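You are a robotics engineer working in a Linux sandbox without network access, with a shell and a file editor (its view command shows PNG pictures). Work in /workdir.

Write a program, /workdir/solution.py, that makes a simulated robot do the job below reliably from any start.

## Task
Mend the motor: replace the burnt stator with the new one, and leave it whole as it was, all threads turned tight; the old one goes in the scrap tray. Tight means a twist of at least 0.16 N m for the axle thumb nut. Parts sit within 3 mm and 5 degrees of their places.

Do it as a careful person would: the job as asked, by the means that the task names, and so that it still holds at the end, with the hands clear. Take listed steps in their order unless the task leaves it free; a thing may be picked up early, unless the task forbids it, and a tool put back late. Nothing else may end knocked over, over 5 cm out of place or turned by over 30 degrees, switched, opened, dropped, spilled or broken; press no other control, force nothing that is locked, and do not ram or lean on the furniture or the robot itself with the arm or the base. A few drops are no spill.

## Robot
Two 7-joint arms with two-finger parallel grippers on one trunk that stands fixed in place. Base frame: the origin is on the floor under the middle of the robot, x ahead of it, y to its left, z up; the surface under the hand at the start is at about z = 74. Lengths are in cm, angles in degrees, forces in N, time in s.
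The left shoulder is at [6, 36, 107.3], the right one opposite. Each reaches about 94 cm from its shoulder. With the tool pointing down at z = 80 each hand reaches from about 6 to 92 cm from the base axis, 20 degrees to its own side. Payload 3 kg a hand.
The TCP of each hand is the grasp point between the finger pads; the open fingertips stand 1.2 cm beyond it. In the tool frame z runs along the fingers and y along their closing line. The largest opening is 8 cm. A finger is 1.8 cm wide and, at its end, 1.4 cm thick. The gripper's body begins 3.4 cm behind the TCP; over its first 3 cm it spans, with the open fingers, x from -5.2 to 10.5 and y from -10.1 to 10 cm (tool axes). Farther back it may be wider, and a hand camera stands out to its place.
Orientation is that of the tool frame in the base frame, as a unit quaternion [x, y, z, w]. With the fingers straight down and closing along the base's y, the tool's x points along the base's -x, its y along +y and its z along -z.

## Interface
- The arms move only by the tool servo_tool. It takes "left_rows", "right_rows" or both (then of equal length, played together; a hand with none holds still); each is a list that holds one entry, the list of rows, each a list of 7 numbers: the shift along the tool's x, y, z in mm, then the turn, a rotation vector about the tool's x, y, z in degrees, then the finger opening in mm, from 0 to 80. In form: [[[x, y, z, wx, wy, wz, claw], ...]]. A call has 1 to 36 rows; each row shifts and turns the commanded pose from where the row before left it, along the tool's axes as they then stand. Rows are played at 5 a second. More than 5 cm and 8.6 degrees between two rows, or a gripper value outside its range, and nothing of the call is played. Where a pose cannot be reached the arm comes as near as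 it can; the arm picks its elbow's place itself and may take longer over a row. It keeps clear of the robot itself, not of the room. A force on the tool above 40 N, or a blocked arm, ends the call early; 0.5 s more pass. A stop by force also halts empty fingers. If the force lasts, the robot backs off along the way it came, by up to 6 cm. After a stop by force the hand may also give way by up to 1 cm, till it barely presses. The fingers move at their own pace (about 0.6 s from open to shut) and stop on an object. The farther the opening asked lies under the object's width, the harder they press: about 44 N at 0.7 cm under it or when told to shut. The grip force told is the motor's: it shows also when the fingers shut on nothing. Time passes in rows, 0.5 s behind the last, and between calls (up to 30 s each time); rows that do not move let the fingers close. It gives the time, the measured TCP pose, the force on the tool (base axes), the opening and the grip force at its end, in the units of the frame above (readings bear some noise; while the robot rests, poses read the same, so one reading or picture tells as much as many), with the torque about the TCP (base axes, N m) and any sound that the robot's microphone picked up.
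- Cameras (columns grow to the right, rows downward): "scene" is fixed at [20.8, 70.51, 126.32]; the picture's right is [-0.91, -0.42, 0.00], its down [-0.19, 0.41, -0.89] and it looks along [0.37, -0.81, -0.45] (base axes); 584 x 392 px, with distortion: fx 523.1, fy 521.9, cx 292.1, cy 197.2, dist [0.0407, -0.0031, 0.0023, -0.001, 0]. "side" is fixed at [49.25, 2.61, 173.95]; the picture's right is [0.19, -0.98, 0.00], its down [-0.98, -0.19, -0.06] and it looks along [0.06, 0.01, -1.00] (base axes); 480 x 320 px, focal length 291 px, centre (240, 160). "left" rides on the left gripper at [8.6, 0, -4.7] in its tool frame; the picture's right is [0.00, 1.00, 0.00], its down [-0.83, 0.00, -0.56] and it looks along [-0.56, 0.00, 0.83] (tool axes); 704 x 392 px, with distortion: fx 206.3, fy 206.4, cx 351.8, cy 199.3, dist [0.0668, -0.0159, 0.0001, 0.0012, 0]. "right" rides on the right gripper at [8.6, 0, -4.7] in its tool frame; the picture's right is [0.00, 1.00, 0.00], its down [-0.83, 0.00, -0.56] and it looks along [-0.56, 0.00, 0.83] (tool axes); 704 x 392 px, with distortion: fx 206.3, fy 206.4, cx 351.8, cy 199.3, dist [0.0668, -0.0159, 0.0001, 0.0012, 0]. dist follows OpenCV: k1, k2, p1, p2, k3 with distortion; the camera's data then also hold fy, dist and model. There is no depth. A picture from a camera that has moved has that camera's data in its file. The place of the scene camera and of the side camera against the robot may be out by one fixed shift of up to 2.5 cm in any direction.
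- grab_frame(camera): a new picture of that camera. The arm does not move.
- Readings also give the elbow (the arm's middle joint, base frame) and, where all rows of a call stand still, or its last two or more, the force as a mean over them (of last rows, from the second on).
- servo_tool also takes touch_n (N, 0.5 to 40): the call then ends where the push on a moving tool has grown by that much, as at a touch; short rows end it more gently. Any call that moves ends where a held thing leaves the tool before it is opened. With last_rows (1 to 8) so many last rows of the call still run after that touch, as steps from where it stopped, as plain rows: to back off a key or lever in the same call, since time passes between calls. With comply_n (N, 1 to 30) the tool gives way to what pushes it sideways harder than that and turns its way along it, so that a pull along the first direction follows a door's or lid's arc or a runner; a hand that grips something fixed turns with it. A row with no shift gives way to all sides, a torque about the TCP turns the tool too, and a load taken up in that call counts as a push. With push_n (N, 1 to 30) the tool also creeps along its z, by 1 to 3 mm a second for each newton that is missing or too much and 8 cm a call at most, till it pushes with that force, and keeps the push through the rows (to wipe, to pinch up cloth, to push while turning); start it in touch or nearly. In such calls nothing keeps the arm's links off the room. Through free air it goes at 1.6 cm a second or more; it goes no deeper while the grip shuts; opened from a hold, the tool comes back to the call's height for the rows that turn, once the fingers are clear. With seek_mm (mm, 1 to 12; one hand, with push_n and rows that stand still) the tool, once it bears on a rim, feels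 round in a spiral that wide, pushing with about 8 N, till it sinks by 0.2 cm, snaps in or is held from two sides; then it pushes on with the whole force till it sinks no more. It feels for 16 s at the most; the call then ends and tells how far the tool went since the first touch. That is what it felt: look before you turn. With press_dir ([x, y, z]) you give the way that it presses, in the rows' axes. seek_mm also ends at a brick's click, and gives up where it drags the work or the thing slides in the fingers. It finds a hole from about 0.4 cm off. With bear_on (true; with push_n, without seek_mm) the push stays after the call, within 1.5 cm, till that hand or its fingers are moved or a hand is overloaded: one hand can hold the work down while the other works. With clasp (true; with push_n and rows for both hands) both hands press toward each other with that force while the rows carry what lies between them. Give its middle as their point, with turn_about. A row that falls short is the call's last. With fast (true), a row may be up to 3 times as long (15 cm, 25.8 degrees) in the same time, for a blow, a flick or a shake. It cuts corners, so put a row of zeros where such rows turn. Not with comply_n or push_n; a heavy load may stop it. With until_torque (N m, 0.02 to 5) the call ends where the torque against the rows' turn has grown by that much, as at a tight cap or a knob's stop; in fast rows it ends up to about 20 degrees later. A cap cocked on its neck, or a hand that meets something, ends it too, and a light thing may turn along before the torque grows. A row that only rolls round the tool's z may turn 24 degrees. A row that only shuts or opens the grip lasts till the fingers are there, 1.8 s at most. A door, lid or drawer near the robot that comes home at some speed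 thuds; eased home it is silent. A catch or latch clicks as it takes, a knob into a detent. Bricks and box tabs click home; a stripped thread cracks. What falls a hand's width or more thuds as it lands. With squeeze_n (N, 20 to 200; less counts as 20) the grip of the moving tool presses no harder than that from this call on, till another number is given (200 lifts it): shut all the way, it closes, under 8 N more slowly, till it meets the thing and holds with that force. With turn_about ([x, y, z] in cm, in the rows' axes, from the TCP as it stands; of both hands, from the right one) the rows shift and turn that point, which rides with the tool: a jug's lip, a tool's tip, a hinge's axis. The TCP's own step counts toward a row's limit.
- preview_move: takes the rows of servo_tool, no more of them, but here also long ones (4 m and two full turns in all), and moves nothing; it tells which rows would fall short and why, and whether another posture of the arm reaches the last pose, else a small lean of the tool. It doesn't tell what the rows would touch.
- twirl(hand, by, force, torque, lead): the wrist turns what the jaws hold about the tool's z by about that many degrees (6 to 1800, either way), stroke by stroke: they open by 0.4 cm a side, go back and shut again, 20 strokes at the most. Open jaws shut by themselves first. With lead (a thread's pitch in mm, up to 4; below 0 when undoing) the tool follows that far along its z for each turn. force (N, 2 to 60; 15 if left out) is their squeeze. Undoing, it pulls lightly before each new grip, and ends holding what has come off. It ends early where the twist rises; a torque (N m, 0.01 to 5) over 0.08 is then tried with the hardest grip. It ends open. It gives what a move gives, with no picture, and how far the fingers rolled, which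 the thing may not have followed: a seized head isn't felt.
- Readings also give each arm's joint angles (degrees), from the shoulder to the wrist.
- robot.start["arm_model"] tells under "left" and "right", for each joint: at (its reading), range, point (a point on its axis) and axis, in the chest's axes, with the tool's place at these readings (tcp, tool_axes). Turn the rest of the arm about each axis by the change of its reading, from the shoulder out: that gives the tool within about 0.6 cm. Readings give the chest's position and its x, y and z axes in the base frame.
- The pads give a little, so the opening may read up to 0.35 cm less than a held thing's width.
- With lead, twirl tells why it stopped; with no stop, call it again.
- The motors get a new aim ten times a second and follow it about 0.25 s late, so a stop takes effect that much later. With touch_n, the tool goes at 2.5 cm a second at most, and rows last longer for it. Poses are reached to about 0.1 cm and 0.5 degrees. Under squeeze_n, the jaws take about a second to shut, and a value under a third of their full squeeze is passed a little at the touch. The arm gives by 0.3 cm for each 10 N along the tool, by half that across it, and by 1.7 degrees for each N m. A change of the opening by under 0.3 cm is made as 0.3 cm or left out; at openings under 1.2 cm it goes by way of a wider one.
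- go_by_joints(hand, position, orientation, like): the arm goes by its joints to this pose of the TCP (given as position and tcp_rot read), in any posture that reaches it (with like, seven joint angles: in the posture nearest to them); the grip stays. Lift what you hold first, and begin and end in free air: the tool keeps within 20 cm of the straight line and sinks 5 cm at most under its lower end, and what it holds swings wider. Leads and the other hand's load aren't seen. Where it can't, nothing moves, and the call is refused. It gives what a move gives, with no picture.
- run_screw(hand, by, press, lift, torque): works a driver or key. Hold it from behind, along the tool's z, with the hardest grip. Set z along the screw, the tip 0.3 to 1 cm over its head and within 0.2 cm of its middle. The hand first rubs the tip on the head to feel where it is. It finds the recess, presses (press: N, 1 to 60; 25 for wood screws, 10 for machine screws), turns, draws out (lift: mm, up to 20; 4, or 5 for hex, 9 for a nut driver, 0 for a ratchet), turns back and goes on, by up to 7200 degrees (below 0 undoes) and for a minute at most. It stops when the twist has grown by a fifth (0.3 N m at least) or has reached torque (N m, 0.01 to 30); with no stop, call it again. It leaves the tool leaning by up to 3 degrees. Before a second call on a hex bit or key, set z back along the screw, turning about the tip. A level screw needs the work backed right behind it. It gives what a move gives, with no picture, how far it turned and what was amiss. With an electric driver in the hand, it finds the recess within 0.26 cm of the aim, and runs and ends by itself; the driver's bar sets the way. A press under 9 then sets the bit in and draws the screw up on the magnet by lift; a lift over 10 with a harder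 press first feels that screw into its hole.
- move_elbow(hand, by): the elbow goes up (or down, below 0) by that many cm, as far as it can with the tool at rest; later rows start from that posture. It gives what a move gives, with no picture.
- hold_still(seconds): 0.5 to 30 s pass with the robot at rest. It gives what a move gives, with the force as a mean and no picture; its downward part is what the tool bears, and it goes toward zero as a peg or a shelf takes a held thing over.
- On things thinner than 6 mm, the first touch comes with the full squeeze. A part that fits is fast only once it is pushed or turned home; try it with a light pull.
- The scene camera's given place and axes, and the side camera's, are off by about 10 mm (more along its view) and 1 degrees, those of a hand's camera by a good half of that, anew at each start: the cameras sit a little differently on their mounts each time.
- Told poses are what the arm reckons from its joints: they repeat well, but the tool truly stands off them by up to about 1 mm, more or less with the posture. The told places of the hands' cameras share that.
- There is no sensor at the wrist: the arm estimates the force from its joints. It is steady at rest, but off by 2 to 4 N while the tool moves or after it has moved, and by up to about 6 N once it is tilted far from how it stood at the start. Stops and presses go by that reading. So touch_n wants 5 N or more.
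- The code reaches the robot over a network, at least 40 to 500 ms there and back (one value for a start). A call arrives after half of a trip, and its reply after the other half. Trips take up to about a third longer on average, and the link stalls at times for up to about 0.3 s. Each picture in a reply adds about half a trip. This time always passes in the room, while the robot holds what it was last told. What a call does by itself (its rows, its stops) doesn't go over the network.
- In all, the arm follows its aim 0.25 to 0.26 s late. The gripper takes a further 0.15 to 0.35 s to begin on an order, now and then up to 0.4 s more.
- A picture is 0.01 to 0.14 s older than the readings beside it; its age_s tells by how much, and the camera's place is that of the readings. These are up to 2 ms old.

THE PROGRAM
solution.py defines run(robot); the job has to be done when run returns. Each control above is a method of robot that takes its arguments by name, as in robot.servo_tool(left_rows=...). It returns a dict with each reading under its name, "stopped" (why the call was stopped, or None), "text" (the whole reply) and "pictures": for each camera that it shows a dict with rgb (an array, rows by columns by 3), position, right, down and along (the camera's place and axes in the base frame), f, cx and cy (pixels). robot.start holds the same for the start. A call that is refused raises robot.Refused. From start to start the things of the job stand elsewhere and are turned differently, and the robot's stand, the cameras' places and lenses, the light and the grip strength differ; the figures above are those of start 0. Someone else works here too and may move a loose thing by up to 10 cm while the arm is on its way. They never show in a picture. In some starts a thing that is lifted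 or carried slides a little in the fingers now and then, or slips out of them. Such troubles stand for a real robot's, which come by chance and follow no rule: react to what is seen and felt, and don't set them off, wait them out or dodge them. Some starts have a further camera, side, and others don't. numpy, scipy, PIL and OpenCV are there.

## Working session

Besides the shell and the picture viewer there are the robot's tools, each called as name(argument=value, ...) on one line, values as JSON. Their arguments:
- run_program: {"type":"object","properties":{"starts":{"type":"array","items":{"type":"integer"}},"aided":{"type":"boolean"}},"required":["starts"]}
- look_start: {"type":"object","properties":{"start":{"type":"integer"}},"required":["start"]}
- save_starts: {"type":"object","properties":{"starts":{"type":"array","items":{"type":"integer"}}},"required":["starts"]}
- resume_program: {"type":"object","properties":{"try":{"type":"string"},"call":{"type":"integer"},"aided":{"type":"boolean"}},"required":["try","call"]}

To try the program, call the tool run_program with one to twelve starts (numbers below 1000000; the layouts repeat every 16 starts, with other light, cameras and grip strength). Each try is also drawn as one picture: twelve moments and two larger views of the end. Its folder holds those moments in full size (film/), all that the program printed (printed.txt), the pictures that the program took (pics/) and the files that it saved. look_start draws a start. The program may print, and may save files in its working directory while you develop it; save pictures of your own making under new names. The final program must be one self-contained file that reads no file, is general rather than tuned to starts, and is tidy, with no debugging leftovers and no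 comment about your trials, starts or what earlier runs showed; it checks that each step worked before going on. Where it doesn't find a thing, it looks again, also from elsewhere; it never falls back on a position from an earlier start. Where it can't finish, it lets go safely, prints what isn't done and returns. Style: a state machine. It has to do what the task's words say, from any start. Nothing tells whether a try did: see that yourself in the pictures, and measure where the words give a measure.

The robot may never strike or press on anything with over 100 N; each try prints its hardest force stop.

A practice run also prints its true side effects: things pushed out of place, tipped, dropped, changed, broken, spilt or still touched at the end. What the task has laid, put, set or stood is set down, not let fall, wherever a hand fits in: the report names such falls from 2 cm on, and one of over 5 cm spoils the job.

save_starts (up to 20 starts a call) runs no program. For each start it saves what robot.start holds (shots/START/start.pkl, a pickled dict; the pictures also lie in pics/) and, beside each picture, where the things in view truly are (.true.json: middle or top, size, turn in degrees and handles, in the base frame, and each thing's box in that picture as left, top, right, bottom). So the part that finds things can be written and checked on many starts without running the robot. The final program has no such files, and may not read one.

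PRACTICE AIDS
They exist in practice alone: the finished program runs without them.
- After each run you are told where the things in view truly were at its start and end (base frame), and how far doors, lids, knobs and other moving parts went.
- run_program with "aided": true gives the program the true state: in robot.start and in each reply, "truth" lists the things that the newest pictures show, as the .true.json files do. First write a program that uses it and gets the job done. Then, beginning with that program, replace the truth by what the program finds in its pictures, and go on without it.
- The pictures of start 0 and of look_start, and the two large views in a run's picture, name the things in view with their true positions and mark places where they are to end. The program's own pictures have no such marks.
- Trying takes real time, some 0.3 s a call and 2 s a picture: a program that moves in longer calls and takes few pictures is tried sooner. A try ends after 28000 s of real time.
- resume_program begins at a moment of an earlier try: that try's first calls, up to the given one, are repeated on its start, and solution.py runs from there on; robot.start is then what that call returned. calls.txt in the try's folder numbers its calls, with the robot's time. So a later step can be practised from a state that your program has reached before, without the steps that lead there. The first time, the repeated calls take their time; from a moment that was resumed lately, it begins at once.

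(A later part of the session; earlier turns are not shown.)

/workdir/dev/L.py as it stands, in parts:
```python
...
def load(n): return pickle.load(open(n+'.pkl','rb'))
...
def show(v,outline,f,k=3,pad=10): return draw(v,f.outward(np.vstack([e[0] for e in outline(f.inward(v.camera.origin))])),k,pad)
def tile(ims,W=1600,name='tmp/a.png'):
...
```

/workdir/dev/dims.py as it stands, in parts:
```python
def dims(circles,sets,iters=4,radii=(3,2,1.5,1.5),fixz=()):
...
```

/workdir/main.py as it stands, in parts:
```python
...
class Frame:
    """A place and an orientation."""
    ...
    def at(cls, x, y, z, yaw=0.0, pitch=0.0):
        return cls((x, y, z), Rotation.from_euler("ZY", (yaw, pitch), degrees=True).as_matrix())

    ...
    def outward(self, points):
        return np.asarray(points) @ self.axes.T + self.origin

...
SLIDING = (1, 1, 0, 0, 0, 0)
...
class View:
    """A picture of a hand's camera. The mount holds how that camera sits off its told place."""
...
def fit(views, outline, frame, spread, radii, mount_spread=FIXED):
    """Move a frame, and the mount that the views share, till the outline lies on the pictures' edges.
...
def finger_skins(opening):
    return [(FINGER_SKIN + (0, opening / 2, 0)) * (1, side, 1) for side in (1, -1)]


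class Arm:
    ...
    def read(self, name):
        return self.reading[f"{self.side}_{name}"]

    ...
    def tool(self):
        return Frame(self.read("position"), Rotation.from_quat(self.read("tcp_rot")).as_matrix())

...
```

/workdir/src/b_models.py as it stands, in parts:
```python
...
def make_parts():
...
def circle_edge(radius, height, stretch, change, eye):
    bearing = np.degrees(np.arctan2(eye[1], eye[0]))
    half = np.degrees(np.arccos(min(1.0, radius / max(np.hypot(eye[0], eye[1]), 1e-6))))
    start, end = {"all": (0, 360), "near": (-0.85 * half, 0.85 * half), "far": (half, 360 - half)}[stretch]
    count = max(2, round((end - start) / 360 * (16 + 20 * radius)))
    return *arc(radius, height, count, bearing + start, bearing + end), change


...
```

View /workdir/runs/011_start8/film.png

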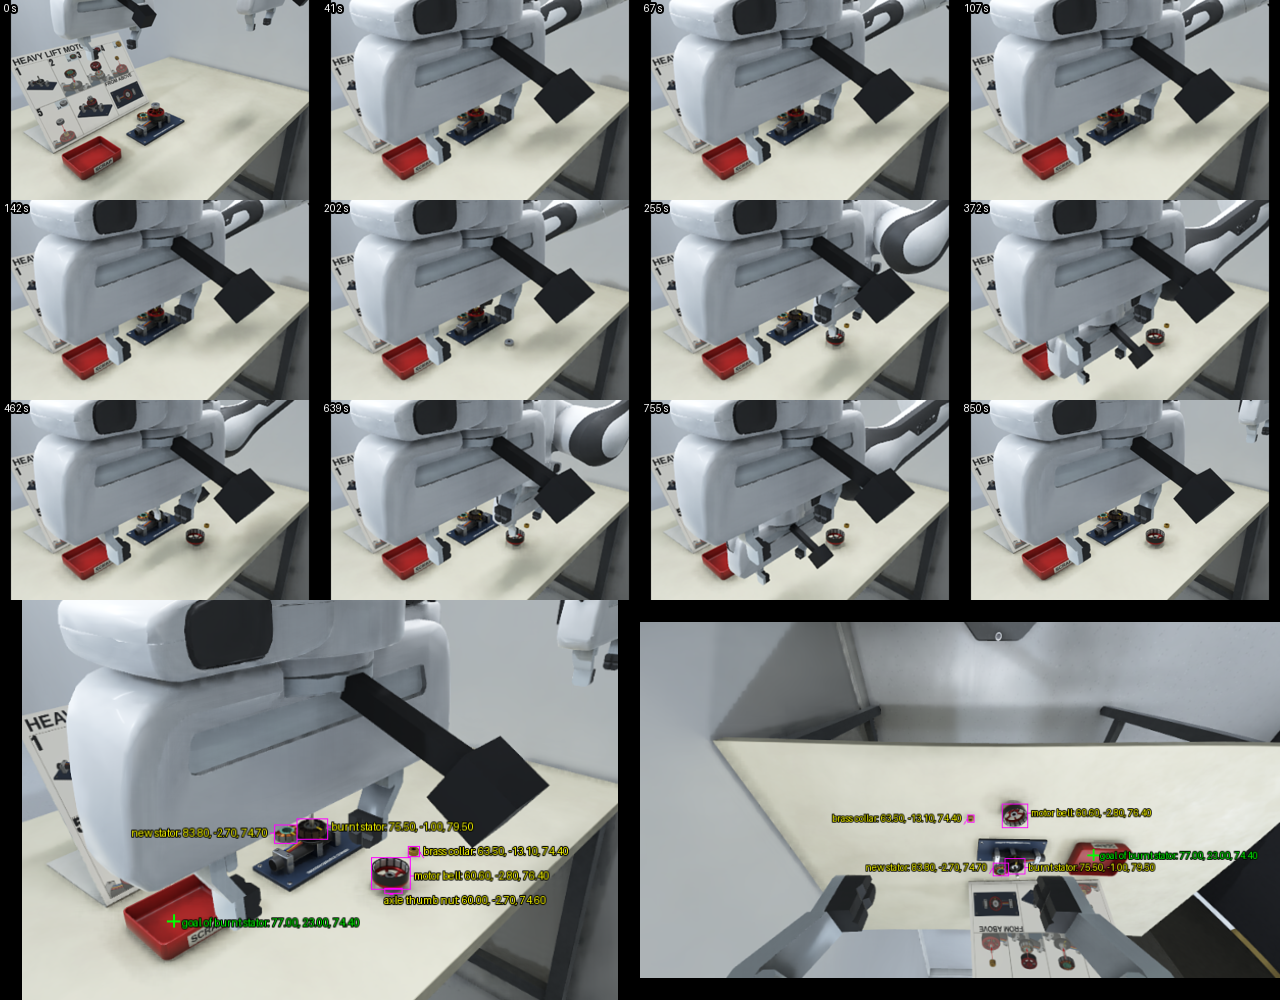

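```bash
cd /workdir; cat dev/dims.py; cat >> dev/L.py <<'E'
NAMES={'bell':'motor bell','collar':'brass collar','thumb nut':'axle thumb nut','burnt stator':'burnt stator','new stator':'new stator'}
def RV(path):
    d=pickle.load(open(path,'rb')); T=Frame(d['p'],Rotation.from_quat(d['q']).as_matrix())
    v=View(d['pic'],d['mount'].copy(),[T.outward(p) for p in finger_skins(d['gap'])]); v.d=d; v.tool=T; v.rgb=d['pic']['rgb']; v.path=path
    v.T={o['name']:o for o in d.get('truth') or [] if 'centre' in o}; v.state=d['state']; v.part=d['part']
    v.held=d['held'] and Frame(*d['held']); v.stand=d['stand'] and Frame.at(*d['stand'][0],d['stand'][1])
    return v
def RUN(r): return [RV(p) for p in sorted(glob.glob('/workdir/runs/%s/v*.pkl'%r))]
PARTS={p.name:p for p in make_parts()}
E
cat > dev/t6.py <<'E'
exec(open('dev/L.py').read()); exec(open('dev/dims.py').read())
S={k:[] for k in PARTS}; H={k:[] for k in PARTS}; A={k:[] for k in PARTS}
for s in [1,2,3,4,5,6,7,9,10,12,14]:
    vs=RUN('011_start%d'%s)
    for a,b in zip(vs,vs[1:]):
        if a.state==b.state=='pick' and a.part==b.part and 3.9<a.tool.origin[2]-b.tool.origin[2]<4.5 and b.tool.origin[2]<76:
            p=PARTS[a.part]; f=Frame.at(*b.tool.origin[:2],b.stand.origin[2]); f,q=fit([a,b],p.outline,f,SLIDING,(4,2,1.5)); S[p.name].append(([a,b],f))
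        if a.state=='fit_on' and a.held is not None: H[a.part].append(a)
        if a.state=='fit_on' and a.held is None: A[a.part].append(a)
pickle.dump((S,H,A),open('tmp/sets011.pkl','wb'))
ims=[]
for n in ['thumb nut','collar','bell']:
    p=PARTS[n]; print(n,len(S[n]))
    C,F=dims(p.circles,S[n]); ol=lambda eye:[circle_edge(*c,eye) for c in C]
    k={'thumb nut':4,'collar':5,'bell':2}[n]
    for (vs,_),f in list(zip(S[n],F))[:2]: ims+=[show(v,ol,f,k) for v in vs]
    for v in H[n][:2]: ims.append(show(v,ol,v.tool@v.held,k))
    for v in A[n][:3]: ims.append(show(v,ol,Frame.at(*v.stand.origin[:2],v.stand.origin[2]+p.seat),k))
tile(ims)
E
python3 dev/t6.py
```

```text
def dims(circles,sets,iters=4,radii=(3,2,1.5,1.5),fixz=()):
    # sets: list of (views, frame); frame xy is free, z known. Estimates r,z of every circle.
    C=[list(c) for c in circles]; F=[f for _,f in sets]; n=len(C)
    for R in radii:
        ol=lambda eye:[circle_edge(*c,eye) for c in C]
        F=[fit(v,ol,f,SLIDING,(max(R,2),R))[0] for (v,_),f in zip(sets,F)]
        A=[];b=[];W=[];K=[]
        for si,((vs,_),f) in enumerate(zip(sets,F)):
            for v in vs:
                for ci,(P,T,ch) in enumerate(ol(f.inward(v.camera.origin))):
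                    Q=f.outward(P); px,nm,w,ins=v.find_edges(Q,T@f.axes.T,np.tile(ch,(len(P),1)),R)
                    ms=lambda Q:((v.project(Q)-px)*nm).sum(1); m0=ms(Q); g=np.stack([ms(Q+1e-3*e)-m0 for e in np.eye(3)],1)*1e3
                    J=np.zeros((len(P),2*n+2*len(sets))); rad=(P*[1,1,0]/C[ci][0])@f.axes.T
                    J[:,2*ci]=(g*rad).sum(1); J[:,2*ci+1]=g[:,2]*(ci not in fixz); J[:,2*n+2*si:2*n+2*si+2]=g[:,:2]
                    A.append(J);b.append(m0);W.append(w);K.append(np.full(len(P),ci))
        A=np.vstack(A);b=np.hstack(b);W=np.hstack(W);K=np.hstack(K);x=np.zeros(A.shape[1])
        for it in range(6):
            w=W/(1+((b+A@x)/(.25*R))**2); H=A.T@(A*w[:,None])+np.eye(len(x))*20; x=-np.linalg.solve(H,A.T@(w*b))
        for ci in range(n): C[ci][0]+=x[2*ci]; C[ci][1]+=x[2*ci+1]
    r=b+A@x; sd=.5*np.sqrt(np.diag(np.linalg.inv(H)))
    for ci,c in enumerate(C): k=K==ci; print('  r %.3f z %.3f %s sd %.3f %.3f inl %.2f w %.2f'%(c[0],c[1],c[2],sd[2*ci],sd[2*ci+1],np.mean((np.abs(r[k])<.6)&(W[k]>.1)),W[k].mean()))
    return C,F
thumb nut 10
  r 0.402 z 1.274 all sd 0.002 0.004 inl 0.97 w 1.00
  r 1.358 z 1.271 all sd 0.002 0.004 inl 0.89 w 0.91
  r 1.381 z 0.289 near sd 0.007 0.008 inl 0.78 w 0.69
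collar 12
  r 0.399 z 0.871 all sd 0.002 0.005 inl 0.96 w 1.00
  r 0.872 z 0.848 far sd 0.003 0.005 inl 0.92 w 0.97
  r 0.858 z -0.014 near sd 0.006 0.008 inl 0.96 w 0.94
bell 12
  r 2.806 z 1.440 near sd 0.004 0.004 inl 0.96 w 1.00
  r 2.698 z 2.009 far sd 0.002 0.003 inl 0.91 w 0.99
  r 2.317 z 2.035 near sd 0.004 0.004 inl 0.74 w 0.83
  r 1.125 z 2.284 near sd 0.005 0.004 inl 0.74 w 0.87
  r 0.361 z 2.275 all sd 0.002 0.003 inl 0.87 w 0.96
```

View /workdir/tmp/a.png

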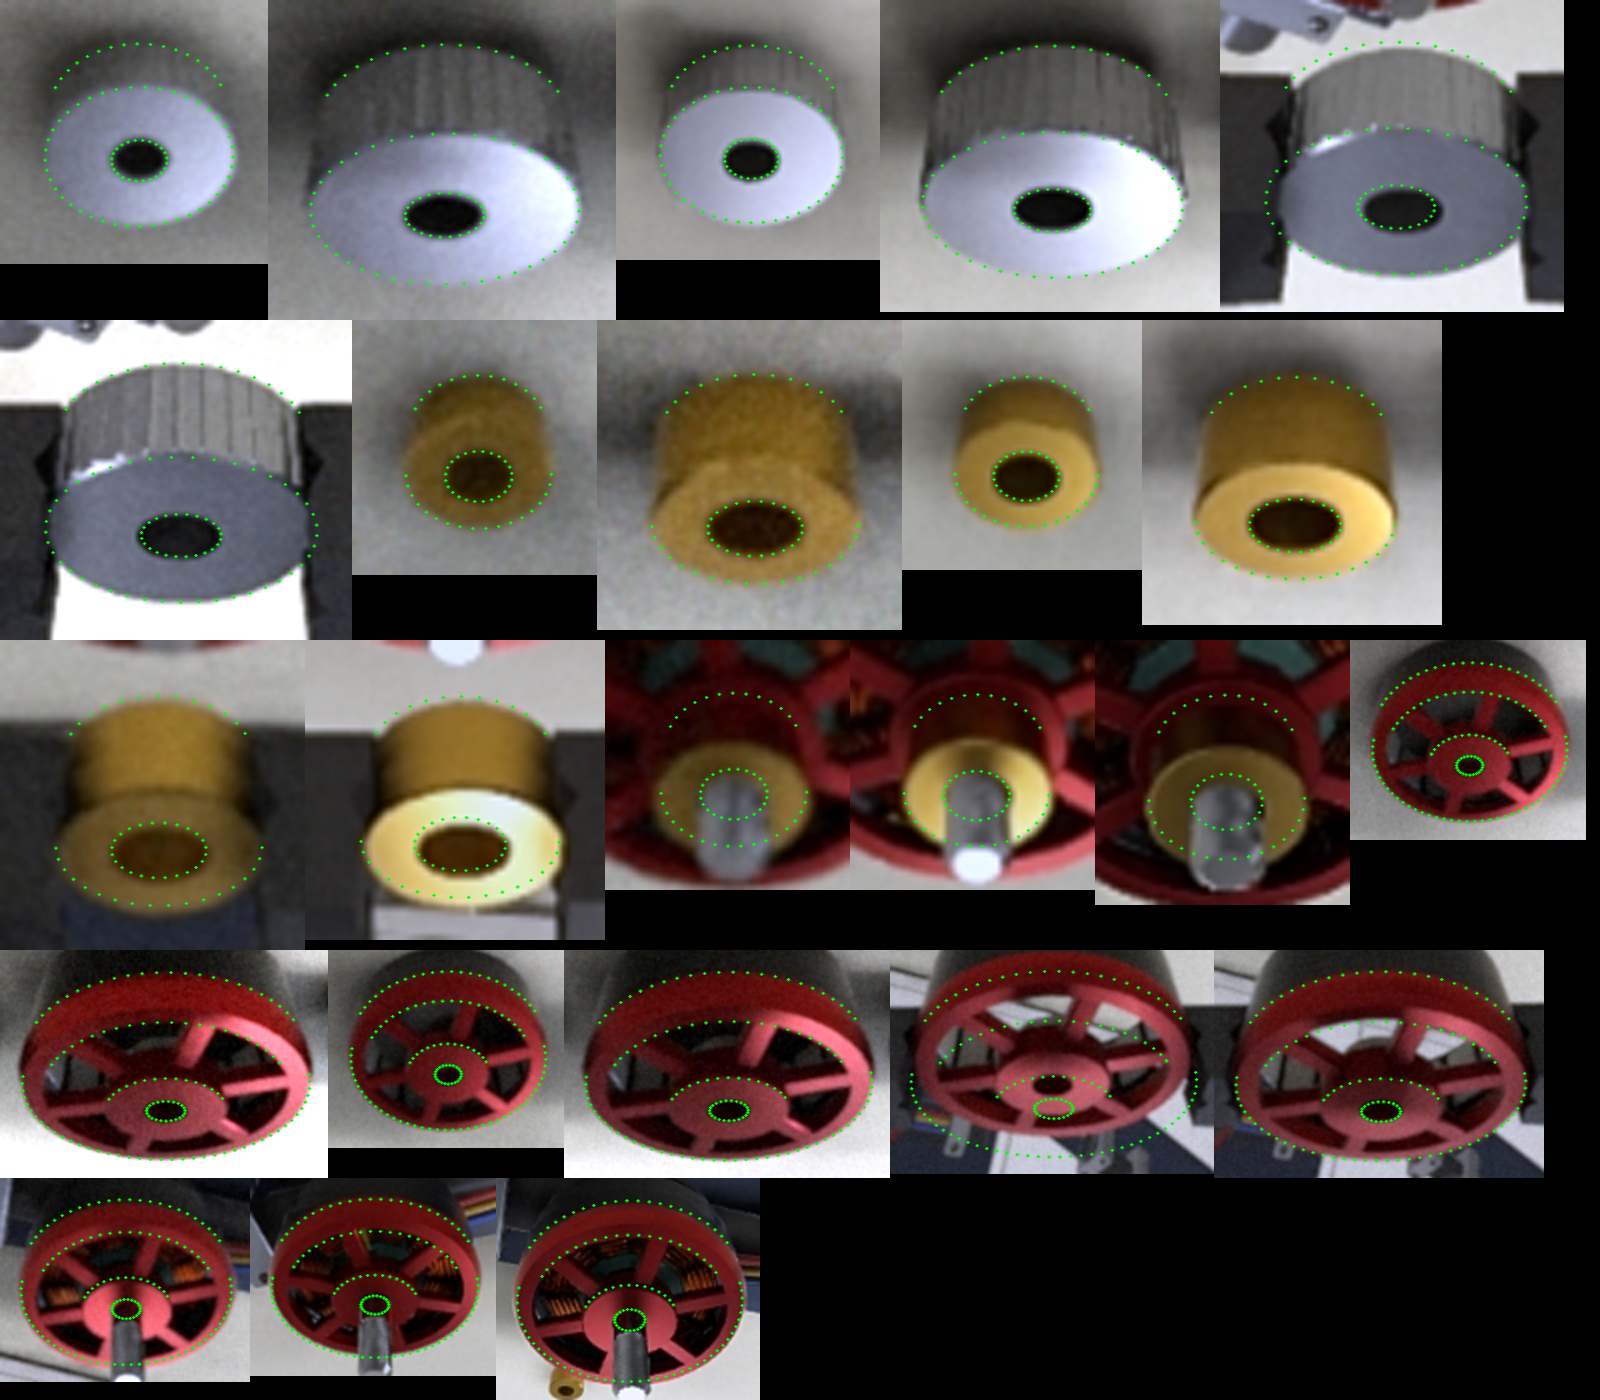

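```bash
cd /workdir; ls; ls src dev; wc -l src/*; cat build.sh; cat dev/suffix.py
```

```text
__pycache__
build.sh
dev
main.py
pics
runs
shots
solution.py
src
start0
tmp
dev:
L.py
c1.py
c2.py
c3.py
cam0.py
dims.py
e1.py
e2.py
e3.py
e4.py
e5.py
e6.py
e7.py
e8.py
fit0.py
g1.py
g2.py
g3.py
g4.py
lib0.py
lib1.py
suffix.py
t1.py
t2.py
t3.py
t4.py
t5.py
t6.py
v1.py

src:
a_base.py
b_models.py
c_vision.py
d_arm.py
e_scene.py
f_job.py
  108 src/a_base.py
  135 src/b_models.py
  216 src/c_vision.py
  182 src/d_arm.py
  152 src/e_scene.py
  586 src/f_job.py
 1379 total
#!/bin/bash
cd /workdir; python3 - "$1" <<'P'
import glob,sys
s='\n\n'.join(open(f).read().strip('\n')+'\n' for f in sorted(glob.glob('src/[a-f]_*.py')))
open('main.py','w').write(s)
open('solution.py','w').write(s+(open('dev/suffix.py').read() if sys.argv[1]=='dev' else ''))
P
python3 -m py_compile solution.py && python3 -m pyflakes main.py 2>/dev/null; wc -l main.py


# ======== dev only ========
import pickle, time as _time
np.set_printoptions(precision=2, suppress=True, linewidth=220)
_J = {}
_NAMES = {'bell': 'motor bell', 'collar': 'brass collar', 'thumb nut': 'axle thumb nut', 'burnt stator': 'burnt stator', 'new stator': 'new stator'}
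class _Spy:
    def __init__(s, robot): s._r = robot; s.n = 0; s.t = 0; s.truth = {}; s.last = None
    def __getattr__(s, k):
        f = getattr(s._r, k)
        if k in ('start', 'Refused'): return f
        def g(**kw):
            r = f(**kw); s.n += 1; s.t = r.get('time', s.t); s.last = r
            if k == 'grab_frame': s.truth = {o['name']: o for o in r.get('truth') or [] if 'centre' in o}
            heard = [l for l in r['text'].split('\n') if l.startswith('heard')]
            if heard or (r.get('stopped') and 'as much as was asked' not in r['stopped']): print('      [%d] %s %s' % (s.n, (r.get('stopped') or '')[:110], heard or ''))
            return r
        return g
def _tr(part):
    o = _J['spy'].truth.get(_NAMES[part.name])
    return None if o is None else (o['centre'][:2], o['foot_top_z'][0], o['yaw'], o['tilt'])
def _fr(f): return None if f is None else '%s y%.1f' % (f.origin, f.yaw)
_look = Arm.look
def look(self):
    v = _look(self); spy = _J['spy']; job = _J['job']; r = spy.last
    pic = dict(r['pictures'][self.side])
    pickle.dump(dict(pic=pic, p=self.tool.origin, q=self.read('tcp_rot'), gap=self.gap, truth=r.get('truth'), mount=self.mount.copy(), state=_J.get('state'), part=job.part and job.part.name, side=self.side,
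                     held=None if self.held is None else (self.held.origin, self.held.axes), stand=None if job.bench.stand is None else (job.bench.stand.origin, job.bench.stand.yaw)), open('v%03d.pkl' % spy.n, 'wb'))
    return v
Arm.look = look
def _wrap(cls, name, after):
    f = getattr(cls, name)
    def g(self, *a, **k):
        r = f(self, *a, **k); after(self, r, *a, **k); return r
    g.__name__ = name
    setattr(cls, name, g)
def _state(name):
    f = getattr(Job, name)
    def g(self):
        _J['state'] = name
        if name not in ('choose', 'carry'): print('[%d t%.0f] %s %s' % (_J['spy'].n, _J['spy'].t, name, self.part.name if self.part else ''))
        return f(self)
    g.__name__ = name
    setattr(Job, name, g)
for _n in _STATES if '_STATES' in globals() else 'survey measure choose find unscrew pick carry park scrap fit_on start_thread screw_down inspect recover'.split(): _state(_n)
_wrap(Job, 'measure', lambda s, r: print('   stand', _fr(s.bench.stand), 'tray', _fr(s.bench.tray), 'leaflet', _fr(s.bench.leaflet), s.arm.side, s.arm.mount, 'range', s.turn_range()))
_wrap(Job, 'plan_grasp', lambda s, r: print('   grasp', r[0], r[1], r[2].side))
_wrap(Job, 'plan_parking', lambda s, r: print('   parking', r[0], r[1]))
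_wrap(Bench, 'spot', lambda s, r, part, *a: print('   spot v%03d' % _J['spy'].n, part.name, _fr(r), 'T', _tr(part)))
_wrap(Bench, 'spot_tray', lambda s, r, *a: print('   tray v%03d' % _J['spy'].n, r, _fr(s.tray), 'T', [(o['centre'][:2], o['yaw']) for k, o in _J['spy'].truth.items() if k == 'scrap tray']))
_ml = Job.measure_load
def measure_load(self, view):
    h = self.arm.held; r = _ml(self, view); g = self.arm.held
    st, sh = fit([view], stand_outline, self.bench.stand, SLIDING, (3, 2, 1.5))
    print('   load v%03d' % _J['spy'].n, r, h.origin, '->', g.origin, 'turn %.1f' % wrap(g.yaw - h.yaw), _fr(self.arm.tool @ g), 'T', _tr(self.part), 'stand d', (st.origin - self.bench.stand.origin)[:2], '%.2f' % sh, 'yaw %.0f gap %.2f' % (self.arm.pose[3], self.arm.gap))
    return r
Job.measure_load = measure_load
def _felt(s, r, pose, force, step=0.4, bearing=False):
    if _J['state'] == 'fit_on' or (not r and step > 0.2): print('   feel', r, 'at', s.tool.origin, 'under %.2f' % (s.tool.outward(s.held.origin)[2] - _J['job'].bench.table if s.held else 0), 'F', s.read('wrist_force'))
_wrap(Arm, 'feel', _felt)
_wrap(Job, 'nut_is_threaded', lambda s, r: (not r or _J['state'] != 'unscrew') and print('   threaded', r, 'h %.2f' % (s.nut.frame.origin[2] - s.bench.table)))
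_wrap(Job, 'turn_nut', lambda s, r, *a, **k: r or print('   turn stopped h %.2f' % (s.nut.frame.origin[2] - s.bench.table), 'gap', s.arm.gap, 'M', s.arm.read('moment')))
_wrap(Job, 'nut_resists', lambda s, r: print('   resists', r, [l for l in _J['spy'].last['text'].split('\n') if 'rolled' in l]))
def run(robot):
    _J['spy'] = _Spy(robot); _J['job'] = Job(_J['spy']); t = _time.process_time()
    _J['job'].work()
    print('END calls %d t %.0f cpu %.0f' % (_J['spy'].n, _J['spy'].t, _time.process_time() - t))
```

```bash
cd /workdir; cat src/a_base.py src/b_models.py
```

```text
"""Mend the motor: take it apart, scrap the burnt stator, rebuild it round the new one.

Lengths are in cm and angles in degrees, in the robot's base frame. A hand's pose is
(x, y, z, yaw, lean): the TCP, its turn about the vertical, its lean about the closing line.
"""
from dataclasses import dataclass
from functools import cached_property, lru_cache
from itertools import product

import cv2
import numpy as np
from scipy.spatial.transform import Rotation


class Trouble(Exception):
    """A step did not work out and has to be tried again."""


class Lost(Trouble):
    """The part is no longer between the fingers."""


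# ---------------------------------------------------------------- geometry

class Frame:
    """A place and an orientation."""

    def __init__(self, origin, axes):
        self.origin = np.array(origin, float)
        self.axes = np.array(axes, float)

    @classmethod
    def at(cls, x, y, z, yaw=0.0, pitch=0.0):
        return cls((x, y, z), Rotation.from_euler("ZY", (yaw, pitch), degrees=True).as_matrix())

    def __matmul__(self, inner):
        return Frame(self.outward(inner.origin), self.axes @ inner.axes)

    def inverse(self):
        return Frame(self.inward(np.zeros(3)), self.axes.T)

    def outward(self, points):
        return np.asarray(points) @ self.axes.T + self.origin

    def inward(self, points):
        return (np.asarray(points) - self.origin) @ self.axes

    @property
    def yaw(self):
        return np.degrees(np.arctan2(self.axes[1, 0], self.axes[0, 0]))

    @property
    def tilt(self):
        return np.degrees(np.arccos(np.clip(self.axes[2, 2], -1, 1)))


def turned(rotation_vector):
    return Rotation.from_rotvec(rotation_vector, degrees=True).as_matrix()


def wrap(angle, period=360.0):
    return (angle + period / 2) % period - period / 2


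def apart(a, b):
    """Distance between two points, seen from above."""
    return np.hypot(a[0] - b[0], a[1] - b[1])


def ramp(value, low, high):
    return np.clip((value - low) / (high - low), 0, 1)


def arc(radius, height, count, start=0.0, end=360.0):
    """Points on a level arc, and their tangents."""
    angle = np.radians(start + (end - start) * (np.arange(count) + 0.5) / count)
    cos, sin, zero = np.cos(angle), np.sin(angle), np.zeros(count)
    return np.c_[radius * cos, radius * sin, zero + height], np.c_[-sin, cos, zero]


def ring(radius, height, count=16):
    return arc(radius, height, count)[0]


def sides(corners, spacing, trim=0.0):
    """For each side of an anticlockwise polygon: points on it, its direction, its outward normal."""
    corners = np.array(corners, float)
    for a, b in zip(corners, np.roll(corners, -1, axis=0)):
        length = np.linalg.norm(b - a)
        along = (b - a) / length
        count = max(2, round((length - 2 * trim) / spacing))
        steps = trim + (length - 2 * trim) * (np.arange(count) + 0.5) / count
        yield a + steps[:, None] * along, along, np.array([along[1], -along[0]])


def rectangle(half_x, half_y, x=0.0, y=0.0):
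    return [(x + half_x, y - half_y), (x + half_x, y + half_y), (x - half_x, y + half_y), (x - half_x, y - half_y)]


def border(corners, offset, spacing):
    """Points that run round a polygon, so far outside it."""
    return np.vstack([points + offset * out for points, _, out in sides(corners, spacing, max(0.0, -offset))])


def raised(points, height):
    return np.c_[points, np.full(len(points), height)]


# ---------------------------------------------------------------- what the things look like
# Marks are (colour, weight, points): where a thing shows a colour or, weighted below 0, must not.
# Edges carry the way that the colour changes across them, from inside to outside.

BRIGHTER, DARKER = (0.4, 0.5, 0.1), (-0.4, -0.5, -0.1)
REDDER, LESS_RED = (1.0, -0.5, -0.5), (-1.0, 0.5, 0.5)
LESS_YELLOW, ANY = (-0.6, -0.4, 1.0), (0.0, 0.0, 0.0)

TABLE_ABOUT = 74.0
PLATE = (4.47, 9.47, 0.7)
CLAMP, CLAMP_PLACES = (1.76, 0.66, 3.78), (6.64, -4.43)
AXLE_TOP = 8.9
KEY_YAW = 180.0
PITCH = 0.125
TRAY, TRAY_WALL, TRAY_FLOOR = (5.5, 6.5, 3.0), 0.7, 0.4
LEAFLET_HALF, LEAFLET_LENGTH, LEAFLET_SLOPE = 21.0, 30.0, 61.5
LEAFLET_PRINTS = (
    ((5.85, 3.05), (19.85, 3.05), (19.85, 9.65), (5.85, 9.65)),
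    ((-9.4, 6.7), (0.9, 2.55), (4.35, 5.55), (-6.0, 8.8)),
    ((-19.6, 20.15), (-12.75, 17.65), (-10.6, 19.4), (-17.5, 21.55)),
    ((3.2, 19.0), (7.3, 19.0), (7.3, 21.9), (3.2, 21.9)),
)


@dataclass(eq=False)
class Part:
    """A round part of the motor. Its frame lies in the middle of its underside."""
    name: str
    radius: float
    height: float
    width: float            # across the flats
    flats: tuple            # angle of the first flat, and from one to the next
    seat: float             # height over the table when fitted
    entry: float            # height over the seat at which its bore has to be in line
    grip: float             # height of the TCP over its underside
    marks: tuple
    circles: tuple          # (radius, height, which stretch shows, colour change)
    period: float = 15.0    # turn after which it looks the same
    push: float = 0.0       # force that snaps it home, in N
    frame: Frame = None     # where it lies; None while it is in a hand or missing

    def outline(self, eye):
        return [circle_edge(*circle, eye) for circle in self.circles]

    def skin(self):
        return np.vstack([ring(self.radius * share, height, 24)
                          for share, height in ((0.0, 0.0), (0.5, 0.0), (1.0, 0.0), (1.0, self.height))])

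    def flat_yaws(self):
        """The yaws at which a hand's fingers meet two flats."""
        first, step = self.flats
        return (self.frame.yaw + first) % step + np.arange(-270, 270, step)


def make_parts():
    stator = dict(radius=2.38, height=1.4, width=4.6, flats=(0, 30), seat=4.8, entry=1.2, grip=1.4)
    burnt = Part(
        "burnt stator", **stator,
        marks=(("black", 1.0, ring(1.75, 1.35)), ("black", -0.7, ring(3.3, 0.7)), ("red", -0.5, ring(1.75, 1.4))),
        circles=((2.35, 0.05, "near", BRIGHTER), (2.28, 1.25, "far", BRIGHTER)))
    new = Part(
        "new stator", **stator, period=360,
        marks=(("teal", 0.5, ring(1.13, 1.36)), ("copper", 0.5, ring(1.75, 1.33))),
        circles=((0.923, 1.364, "all", BRIGHTER), (1.344, 1.35, "all", REDDER),
                 (2.19, 1.21, "near", LESS_RED), (2.173, 1.318, "far", LESS_RED)))
    bell = Part(
        "bell", radius=2.9, height=2.3, width=5.6, flats=(15, 30), seat=4.75, entry=3.0, grip=1.7, period=60,
        push=22,
        marks=(("red", 0.7, ring(2.5, 2.0)), ("red", 0.3, ring(0.8, 2.3)), ("red", -0.8, ring(3.8, 1.4))),
        circles=((2.804, 1.42, "near", LESS_RED), (2.717, 1.96, "far", LESS_RED), (2.28, 1.96, "near", REDDER),
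                 (1.137, 2.25, "near", DARKER), (0.38, 2.25, "all", REDDER)))
    collar = Part(
        "collar", radius=0.9, height=0.9, width=1.62, flats=(22.5, 45), seat=7.0, entry=2.0, grip=1.4,
        marks=(("yellow", 1.0, ring(0.66, 0.9)), ("yellow", -0.7, ring(1.8, 0.45)), ("teal", -1.0, ring(1.3, 0.9))),
        circles=((0.41, 0.9, "all", BRIGHTER), (0.88, 0.87, "far", LESS_YELLOW), (0.88, 0.04, "near", LESS_YELLOW)))
    nut = Part(
        "thumb nut", radius=1.4, height=1.3, width=2.52, flats=(22.5, 45), seat=7.9, entry=1.0, grip=1.4,
        marks=(("steel", 0.6, ring(0.9, 1.3)), ("black", 0.4, ring(0.2, 1.3, 6)), ("black", -0.5, ring(0.9, 1.3)),
               ("steel", -0.3, ring(2.4, 0.65))),
        circles=((0.418, 1.3, "all", BRIGHTER), (1.365, 1.3, "all", ANY), (1.382, 0.3, "near", ANY)))
    return burnt, new, bell, collar, nut


def circle_edge(radius, height, stretch, change, eye):
    bearing = np.degrees(np.arctan2(eye[1], eye[0]))
    half = np.degrees(np.arccos(min(1.0, radius / max(np.hypot(eye[0], eye[1]), 1e-6))))
    start, end = {"all": (0, 360), "near": (-0.85 * half, 0.85 * half), "far": (half, 360 - half)}[stretch]
    count = max(2, round((end - start) / 360 * (16 + 20 * radius)))
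    return *arc(radius, height, count, bearing + start, bearing + end), change


def box_edges(corners, low, high, change, eye, trim):
    """The outline of a block: the foot of the sides that face the eye, the top of the others."""
    return [(raised(points, low if (eye[:2] - points[0]) @ out > 0 else high),
             np.tile([*along, 0], (len(points), 1)), change)
            for points, along, out in sides(corners, 0.4, trim)]


def plate_outline(eye):
    return box_edges(rectangle(*PLATE[:2]), 0, PLATE[2], BRIGHTER, eye, 0.5)


def stand_outline(eye):
    return plate_outline(eye) + [edge for y in CLAMP_PLACES for edge in box_edges(
        rectangle(*CLAMP[:2], y=y), CLAMP[2], CLAMP[2], DARKER, eye, 0.15)]


def motor_outline(eye):
    circles = ((2.8, 6.1, "near", LESS_RED), (2.8, 6.57, "far", LESS_RED),
               (1.36, 9.2, "all", ANY), (0.42, 9.2, "all", BRIGHTER))
    return stand_outline(eye) + [circle_edge(*circle, eye) for circle in circles]


def tray_outline(eye):
    return box_edges(rectangle(*TRAY[:2]), 0, TRAY[2], LESS_RED, eye, 1.5)


def on_leaflet(points):
    """From places on the leaflet (to the right, up the slope) to its frame, which lies at its foot."""
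    right, up = np.asarray(points, float).T
    slope = np.radians(LEAFLET_SLOPE)
    return np.c_[up * np.cos(slope), -right, up * np.sin(slope)]


PLATE_MARKS = (("blue", 1.0, raised(border(rectangle(*PLATE[:2]), -0.7, 1.5), PLATE[2])),
               ("blue", -1.0, raised(border(rectangle(*PLATE[:2]), 1.0, 1.5), 0.0)))
MOTOR_MARKS = (*((colour, 0.85 * weight, points) for colour, weight, points in PLATE_MARKS),
               ("red", 0.15, ring(2.55, 6.5)))
TRAY_MARKS = (("red", 0.6, raised(border(rectangle(*TRAY[:2]), -0.6, 1.5), TRAY[2])),
              ("red", 0.4, raised(border(rectangle(*TRAY[:2]), -0.6, 1.5), 0.0)),
              ("red", -0.8, raised(border(rectangle(*TRAY[:2]), 1.3, 1.5), TRAY[2] / 2)))
LEAFLET_MARKS = tuple(("ink", weight, on_leaflet(np.vstack([border(p, offset, 1.5) for p in LEAFLET_PRINTS])))
                      for weight, offset in ((1.0, -0.6), (-1.0, 0.8)))
```

```bash
cd /workdir; cat src/c_vision.py
```

```text
# ---------------------------------------------------------------- vision

MOUNT_SPREAD = (0.7, 0.7, 0.7, 0.6, 0.6, 0.6)
FIXED = (0, 0, 0, 0, 0, 0)
SLIDING = (1, 1, 0, 0, 0, 0)
SLIDING_TURNING = (1, 1, 0, 0, 0, 5)
FLOATING = (1, 1, 0.5, 0, 0, 0)
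TUMBLING = (1, 1, 0.5, 10, 10, 0)
ON_AXLE = (0.03, 0.03, 0.5, 0, 0, 0)


class View:
    """A picture of a hand's camera. The mount holds how that camera sits off its told place."""

    def __init__(self, picture, mount, fingers):
        rgb = picture["rgb"].astype(np.float32)
        patch = rgb[20:235:4, 120:584:4].reshape(-1, 3)
        patch = patch[patch.max(axis=1) <= max(245, np.percentile(patch.max(axis=1), 20))]
        level = patch.sum(axis=1)
        self.image = rgb / np.median(patch[level >= np.median(level)], axis=0)
        self.glare = rgb.max(axis=2) > 248
        u, _, v = np.linalg.svd(np.array([picture["right"], picture["down"], picture["along"]], float).T)
        self.told = Frame(picture["position"], u @ v)
        self.focal = np.array([picture["f"], picture.get("fy", picture["f"])])
        self.centre = np.array([picture["cx"], picture["cy"]]) - 0.5
        self.distortion = np.array(picture.get("dist", np.zeros(5)), float)
        self.mount = mount
        self.fingers = fingers

    @property
    def camera(self):
        return self.told @ Frame(self.mount[:3], turned(self.mount[3:]))

    def project(self, points):
        """Pixels of points; those outside the field of view land far off the picture."""
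        local = self.camera.inward(points)
        x, y = (local[..., k] / np.maximum(local[..., 2], 1e-3) for k in (0, 1))
        r2 = np.minimum(x * x + y * y, 4.0)
        k1, k2, p1, p2, k3 = self.distortion
        gain = 1 + r2 * (k1 + r2 * (k2 + r2 * k3))
        bent = np.stack([x * gain + 2 * p1 * x * y + p2 * (r2 + 2 * x * x),
                         y * gain + 2 * p2 * x * y + p1 * (r2 + 2 * y * y)], axis=-1)
        return np.clip(bent * self.focal + self.centre, -5000, 5000)

    @cached_property
    def colours(self):
        """How much each pixel shows each colour (0 to 1), with the table top taken as white."""
        r, g, b = cv2.split(cv2.GaussianBlur(self.image, (0, 0), 0.6) + 0.04)
        red, blue, light = np.log(r / g), np.log(b / g), (r + g + b) / 3 - 0.04
        cold = blue - red
        return {
            "blue": ramp(cold, 0.18, 0.3) * ramp(blue, 0.08, 0.16),
            "red": ramp(red, 0.2, 0.4) * ramp(blue, -0.35, -0.15),
            "teal": ramp(red, -0.08, -0.2) * ramp(blue, 0.18, 0.08),
            "copper": ramp(red, 0.25, 0.45) * ramp(blue, -0.1, -0.3),
            "yellow": ramp(red, 0.42, 0.3) * ramp(blue, -0.15, -0.33),
            "steel": ramp(cold, 0.05, 0.12) * ramp(cold, 0.38, 0.28) * ramp(light, 0.15, 0.3),
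            "black": ramp(light, 0.28, 0.14),
            "ink": ramp(light, 0.48, 0.3),
            "table": np.maximum(ramp(np.hypot(red, blue), 0.11, 0.07) * ramp(light, 0.25, 0.4), self.glare),
            "light": light,
        }

    def clear_of(self, bodies):
        """Which pixels show neither the fingers nor one of these convex bodies."""
        clear = np.ones(self.glare.shape, np.float32)
        for points in (*self.fingers, *bodies):
            points = points[self.camera.inward(points)[:, 2] > 1]
            if len(points) > 2:
                cv2.fillConvexPoly(clear, cv2.convexHull(self.project(points).astype(np.int32)), 0)
        return clear

    def sample(self, colour, points):
        return pick(self.colours[colour], np.atleast_2d(self.project(points)))

    def find_edges(self, points, tangents, changes, radius):
        """The strongest edge across each point of an outline: its pixel, its normal, its weight."""
        pixels = self.project(points)
        along = self.project(points + 0.01 * tangents) - pixels
        along /= np.maximum(np.linalg.norm(along, axis=1, keepdims=True), 1e-9)
        normals = np.c_[-along[:, 1], along[:, 0]]
        scale = max(1.0, radius / 5)
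        image = self.image if scale == 1 else cv2.GaussianBlur(self.image, (0, 0), 0.7 * scale)
        steps = np.arange(-radius / scale - 1, radius / scale + 1.01, 0.25) * scale
        line = pixels[:, None] + steps[:, None] * normals[:, None]
        profile = sum(pick(image, line + k * along[:, None], cv2.INTER_CUBIC) for k in (-1, 0, 1)) / 3
        slope, steps = profile[:, 6:] - profile[:, :-6], steps[3:-3]
        strength = np.where(changes.any(axis=1)[:, None], (slope * changes[:, None]).sum(axis=2),
                            np.linalg.norm(slope, axis=2) / np.sqrt(3))
        best = np.clip((strength * (1 - 0.3 * (steps / radius) ** 2)).argmax(axis=1), 1, len(steps) - 2)
        before, peak, after = (strength[np.arange(len(best)), best + k] for k in (-1, 0, 1))
        summit = np.clip((before - after) / np.minimum(before - 2 * peak + after, -1e-9), -4, 4) / 8
        offset = steps[best] + summit * scale
        inside = ((pixels > 4) & (pixels < np.array(self.glare.shape[::-1]) - 5)).all(axis=1)
        weight = ramp(peak, 0.015, 0.1) * (np.abs(offset) < radius) * inside
        return pixels + offset[:, None] * normals, normals, weight, inside


def pick(image, pixels, method=cv2.INTER_LINEAR):
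    pixels = pixels.astype(np.float32)
    grid = pixels.reshape(len(pixels), -1, 2)
    values = cv2.remap(image.astype(np.float32, copy=False), grid, None, method)
    return values.reshape(pixels.shape[:-1] + image.shape[2:])


def match(views, marks, frame):
    return np.mean([sum(weight * view.sample(colour, frame.outward(points)).mean()
                        for colour, weight, points in marks) for view in views])


def search(views, marks, middle, reach, step, yaws=(0.0,), hidden=(), count=1):
    """The places on a level grid round `middle` where the marks match best: (score, frame)."""
    cells = round(reach / step)
    rim = int(max(np.hypot(*points[:, :2].T).max() for _, _, points in marks) / step) + 2
    axis = np.arange(-cells - rim, cells + rim + 1) * step
    grid = np.stack(np.meshgrid(axis, axis, [0.0], indexing="ij"), axis=-1)[:, :, 0] + middle
    masks = [view.clear_of(hidden) for view in views]
    rise = step if step > 0.4 else 0.05

    @lru_cache(None)
    def pixels(level):
        return [view.project(grid + (0, 0, level * rise)) for view in views]

    @lru_cache(None)
    def layer(colour, level):
        seen = sum(pick(mask, at) for mask, at in zip(masks, pixels(level)))
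        shown = sum(pick(view.colours[colour] * mask, at) for view, mask, at in zip(views, masks, pixels(level)))
        return shown / np.maximum(seen, (len(views) + 1) / 2)

    size = 2 * cells + 1
    best, best_yaw = np.full((size, size), -1.0), np.zeros((size, size))
    for yaw in yaws:
        score = np.zeros((size, size), np.float32)
        for colour, weight, points in marks:
            for i, j, level in np.round(Frame.at(0, 0, 0, yaw).outward(points) / (step, step, rise)).astype(int):
                score += weight / len(points) * layer(colour, level)[rim + i:rim + i + size, rim + j:rim + j + size]
        best_yaw[score > best] = yaw
        best = np.maximum(best, score)
    found = []
    for _ in range(count):
        i, j = np.unravel_index(best.argmax(), best.shape)
        found.append((best[i, j], Frame.at(*grid[rim + i, rim + j], best_yaw[i, j])))
        cv2.circle(best, (int(j), int(i)), max(2, rim // 2), -1.0, -1)
    return found


def fit(views, outline, frame, spread, radii, mount_spread=FIXED):
    """Move a frame, and the mount that the views share, till the outline lies on the pictures' edges.

    The spreads tell how far each may be out, in shift and turn. Gives the frame and the share of
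    the outline that has found its edge.
    """
    spreads = np.array([*spread, *mount_spread], float)
    free, mount = spreads > 0, views[0].mount
    moved = np.zeros(6)

    def misses(view, points, pixels, normals):
        return ((view.project(points) - pixels) * normals).sum(axis=1)

    for radius in radii:
        found = []
        for view in views:
            edges = outline(frame.inward(view.camera.origin))
            local, tangents = (np.vstack([edge[k] for edge in edges]) for k in (0, 1))
            changes = np.vstack([np.tile(edge[2], (len(edge[0]), 1)) for edge in edges])
            found.append((view, local, *view.find_edges(
                frame.outward(local), tangents @ frame.axes.T, changes, radius)))
        for _ in range(3 if free.any() else 0):
            stiffness = np.diag((0.25 * radius / spreads[free]) ** 2)
            pull = stiffness @ np.r_[moved, mount][free]
            for view, local, pixels, normals, weight, _ in found:
                points, camera = frame.outward(local), view.camera
                miss = misses(view, points, pixels, normals)
                slope = np.stack([misses(view, points + 1e-3 * e, pixels, normals) - miss for e in np.eye(3)], 1) * 1e3
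                rows = np.c_[slope, np.radians(np.cross(points - frame.origin, slope)), -slope @ camera.axes,
                             -np.radians(np.cross(points - camera.origin, slope)) @ camera.axes][:, free]
                weight = weight / (1 + (miss / (0.2 * radius)) ** 2)
                stiffness = stiffness + rows.T @ (rows * weight[:, None])
                pull = pull + rows.T @ (weight * miss)
            change = np.zeros(12)
            change[free] = -np.linalg.solve(stiffness, pull)
            frame = Frame(frame.origin + change[:3], turned(change[3:6]) @ frame.axes)
            moved += change[:6]
            mount += change[6:]
    hits = sum(((np.abs(misses(view, frame.outward(local), pixels, normals)) < 0.9) & (weight > 0.1)).sum()
               for view, local, pixels, normals, weight, _ in found)
    return frame, hits / max(20, sum(inside.sum() for *_, inside in found))


def round_profile(view, colour, frame, radii, height):
    """A colour, degree by degree round a frame's axis."""
    return np.mean([view.sample(colour, frame.outward(arc(r, height, 360, -0.5, 359.5)[0])) for r in radii], axis=0)


def phase(profile, count):
    """The angle of the first of `count` evenly spaced peaks."""
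    return np.degrees(np.angle(profile @ np.exp(1j * count * np.radians(np.arange(360))))) / count


def with_turn(view, part, frame):
    """The frame turned onto the bell's spokes, or onto the stator's marked tooth; None without a mark."""
    turn = 0.0
    if part.period == 60:
        turn = phase(round_profile(view, "red", frame, (1.5, 1.7, 1.9, 2.1), 1.9), 6)
    elif part.period == 360:
        radii = (1.4, 1.55, 1.7, 1.85, 2.0)
        yellow = round_profile(view, "yellow", frame, radii, 1.42)
        yellow = np.mean([np.roll(yellow, k) for k in range(-3, 4)], axis=0)
        if yellow.max() < 0.35:
            return None
        mark = yellow.argmax()
        tooth = phase(-np.minimum(round_profile(view, "light", frame, radii, 1.3), 0.5), 12) + 15
        turn = mark + wrap(tooth - mark, 30)
    return frame @ Frame.at(0, 0, 0, turn)
```

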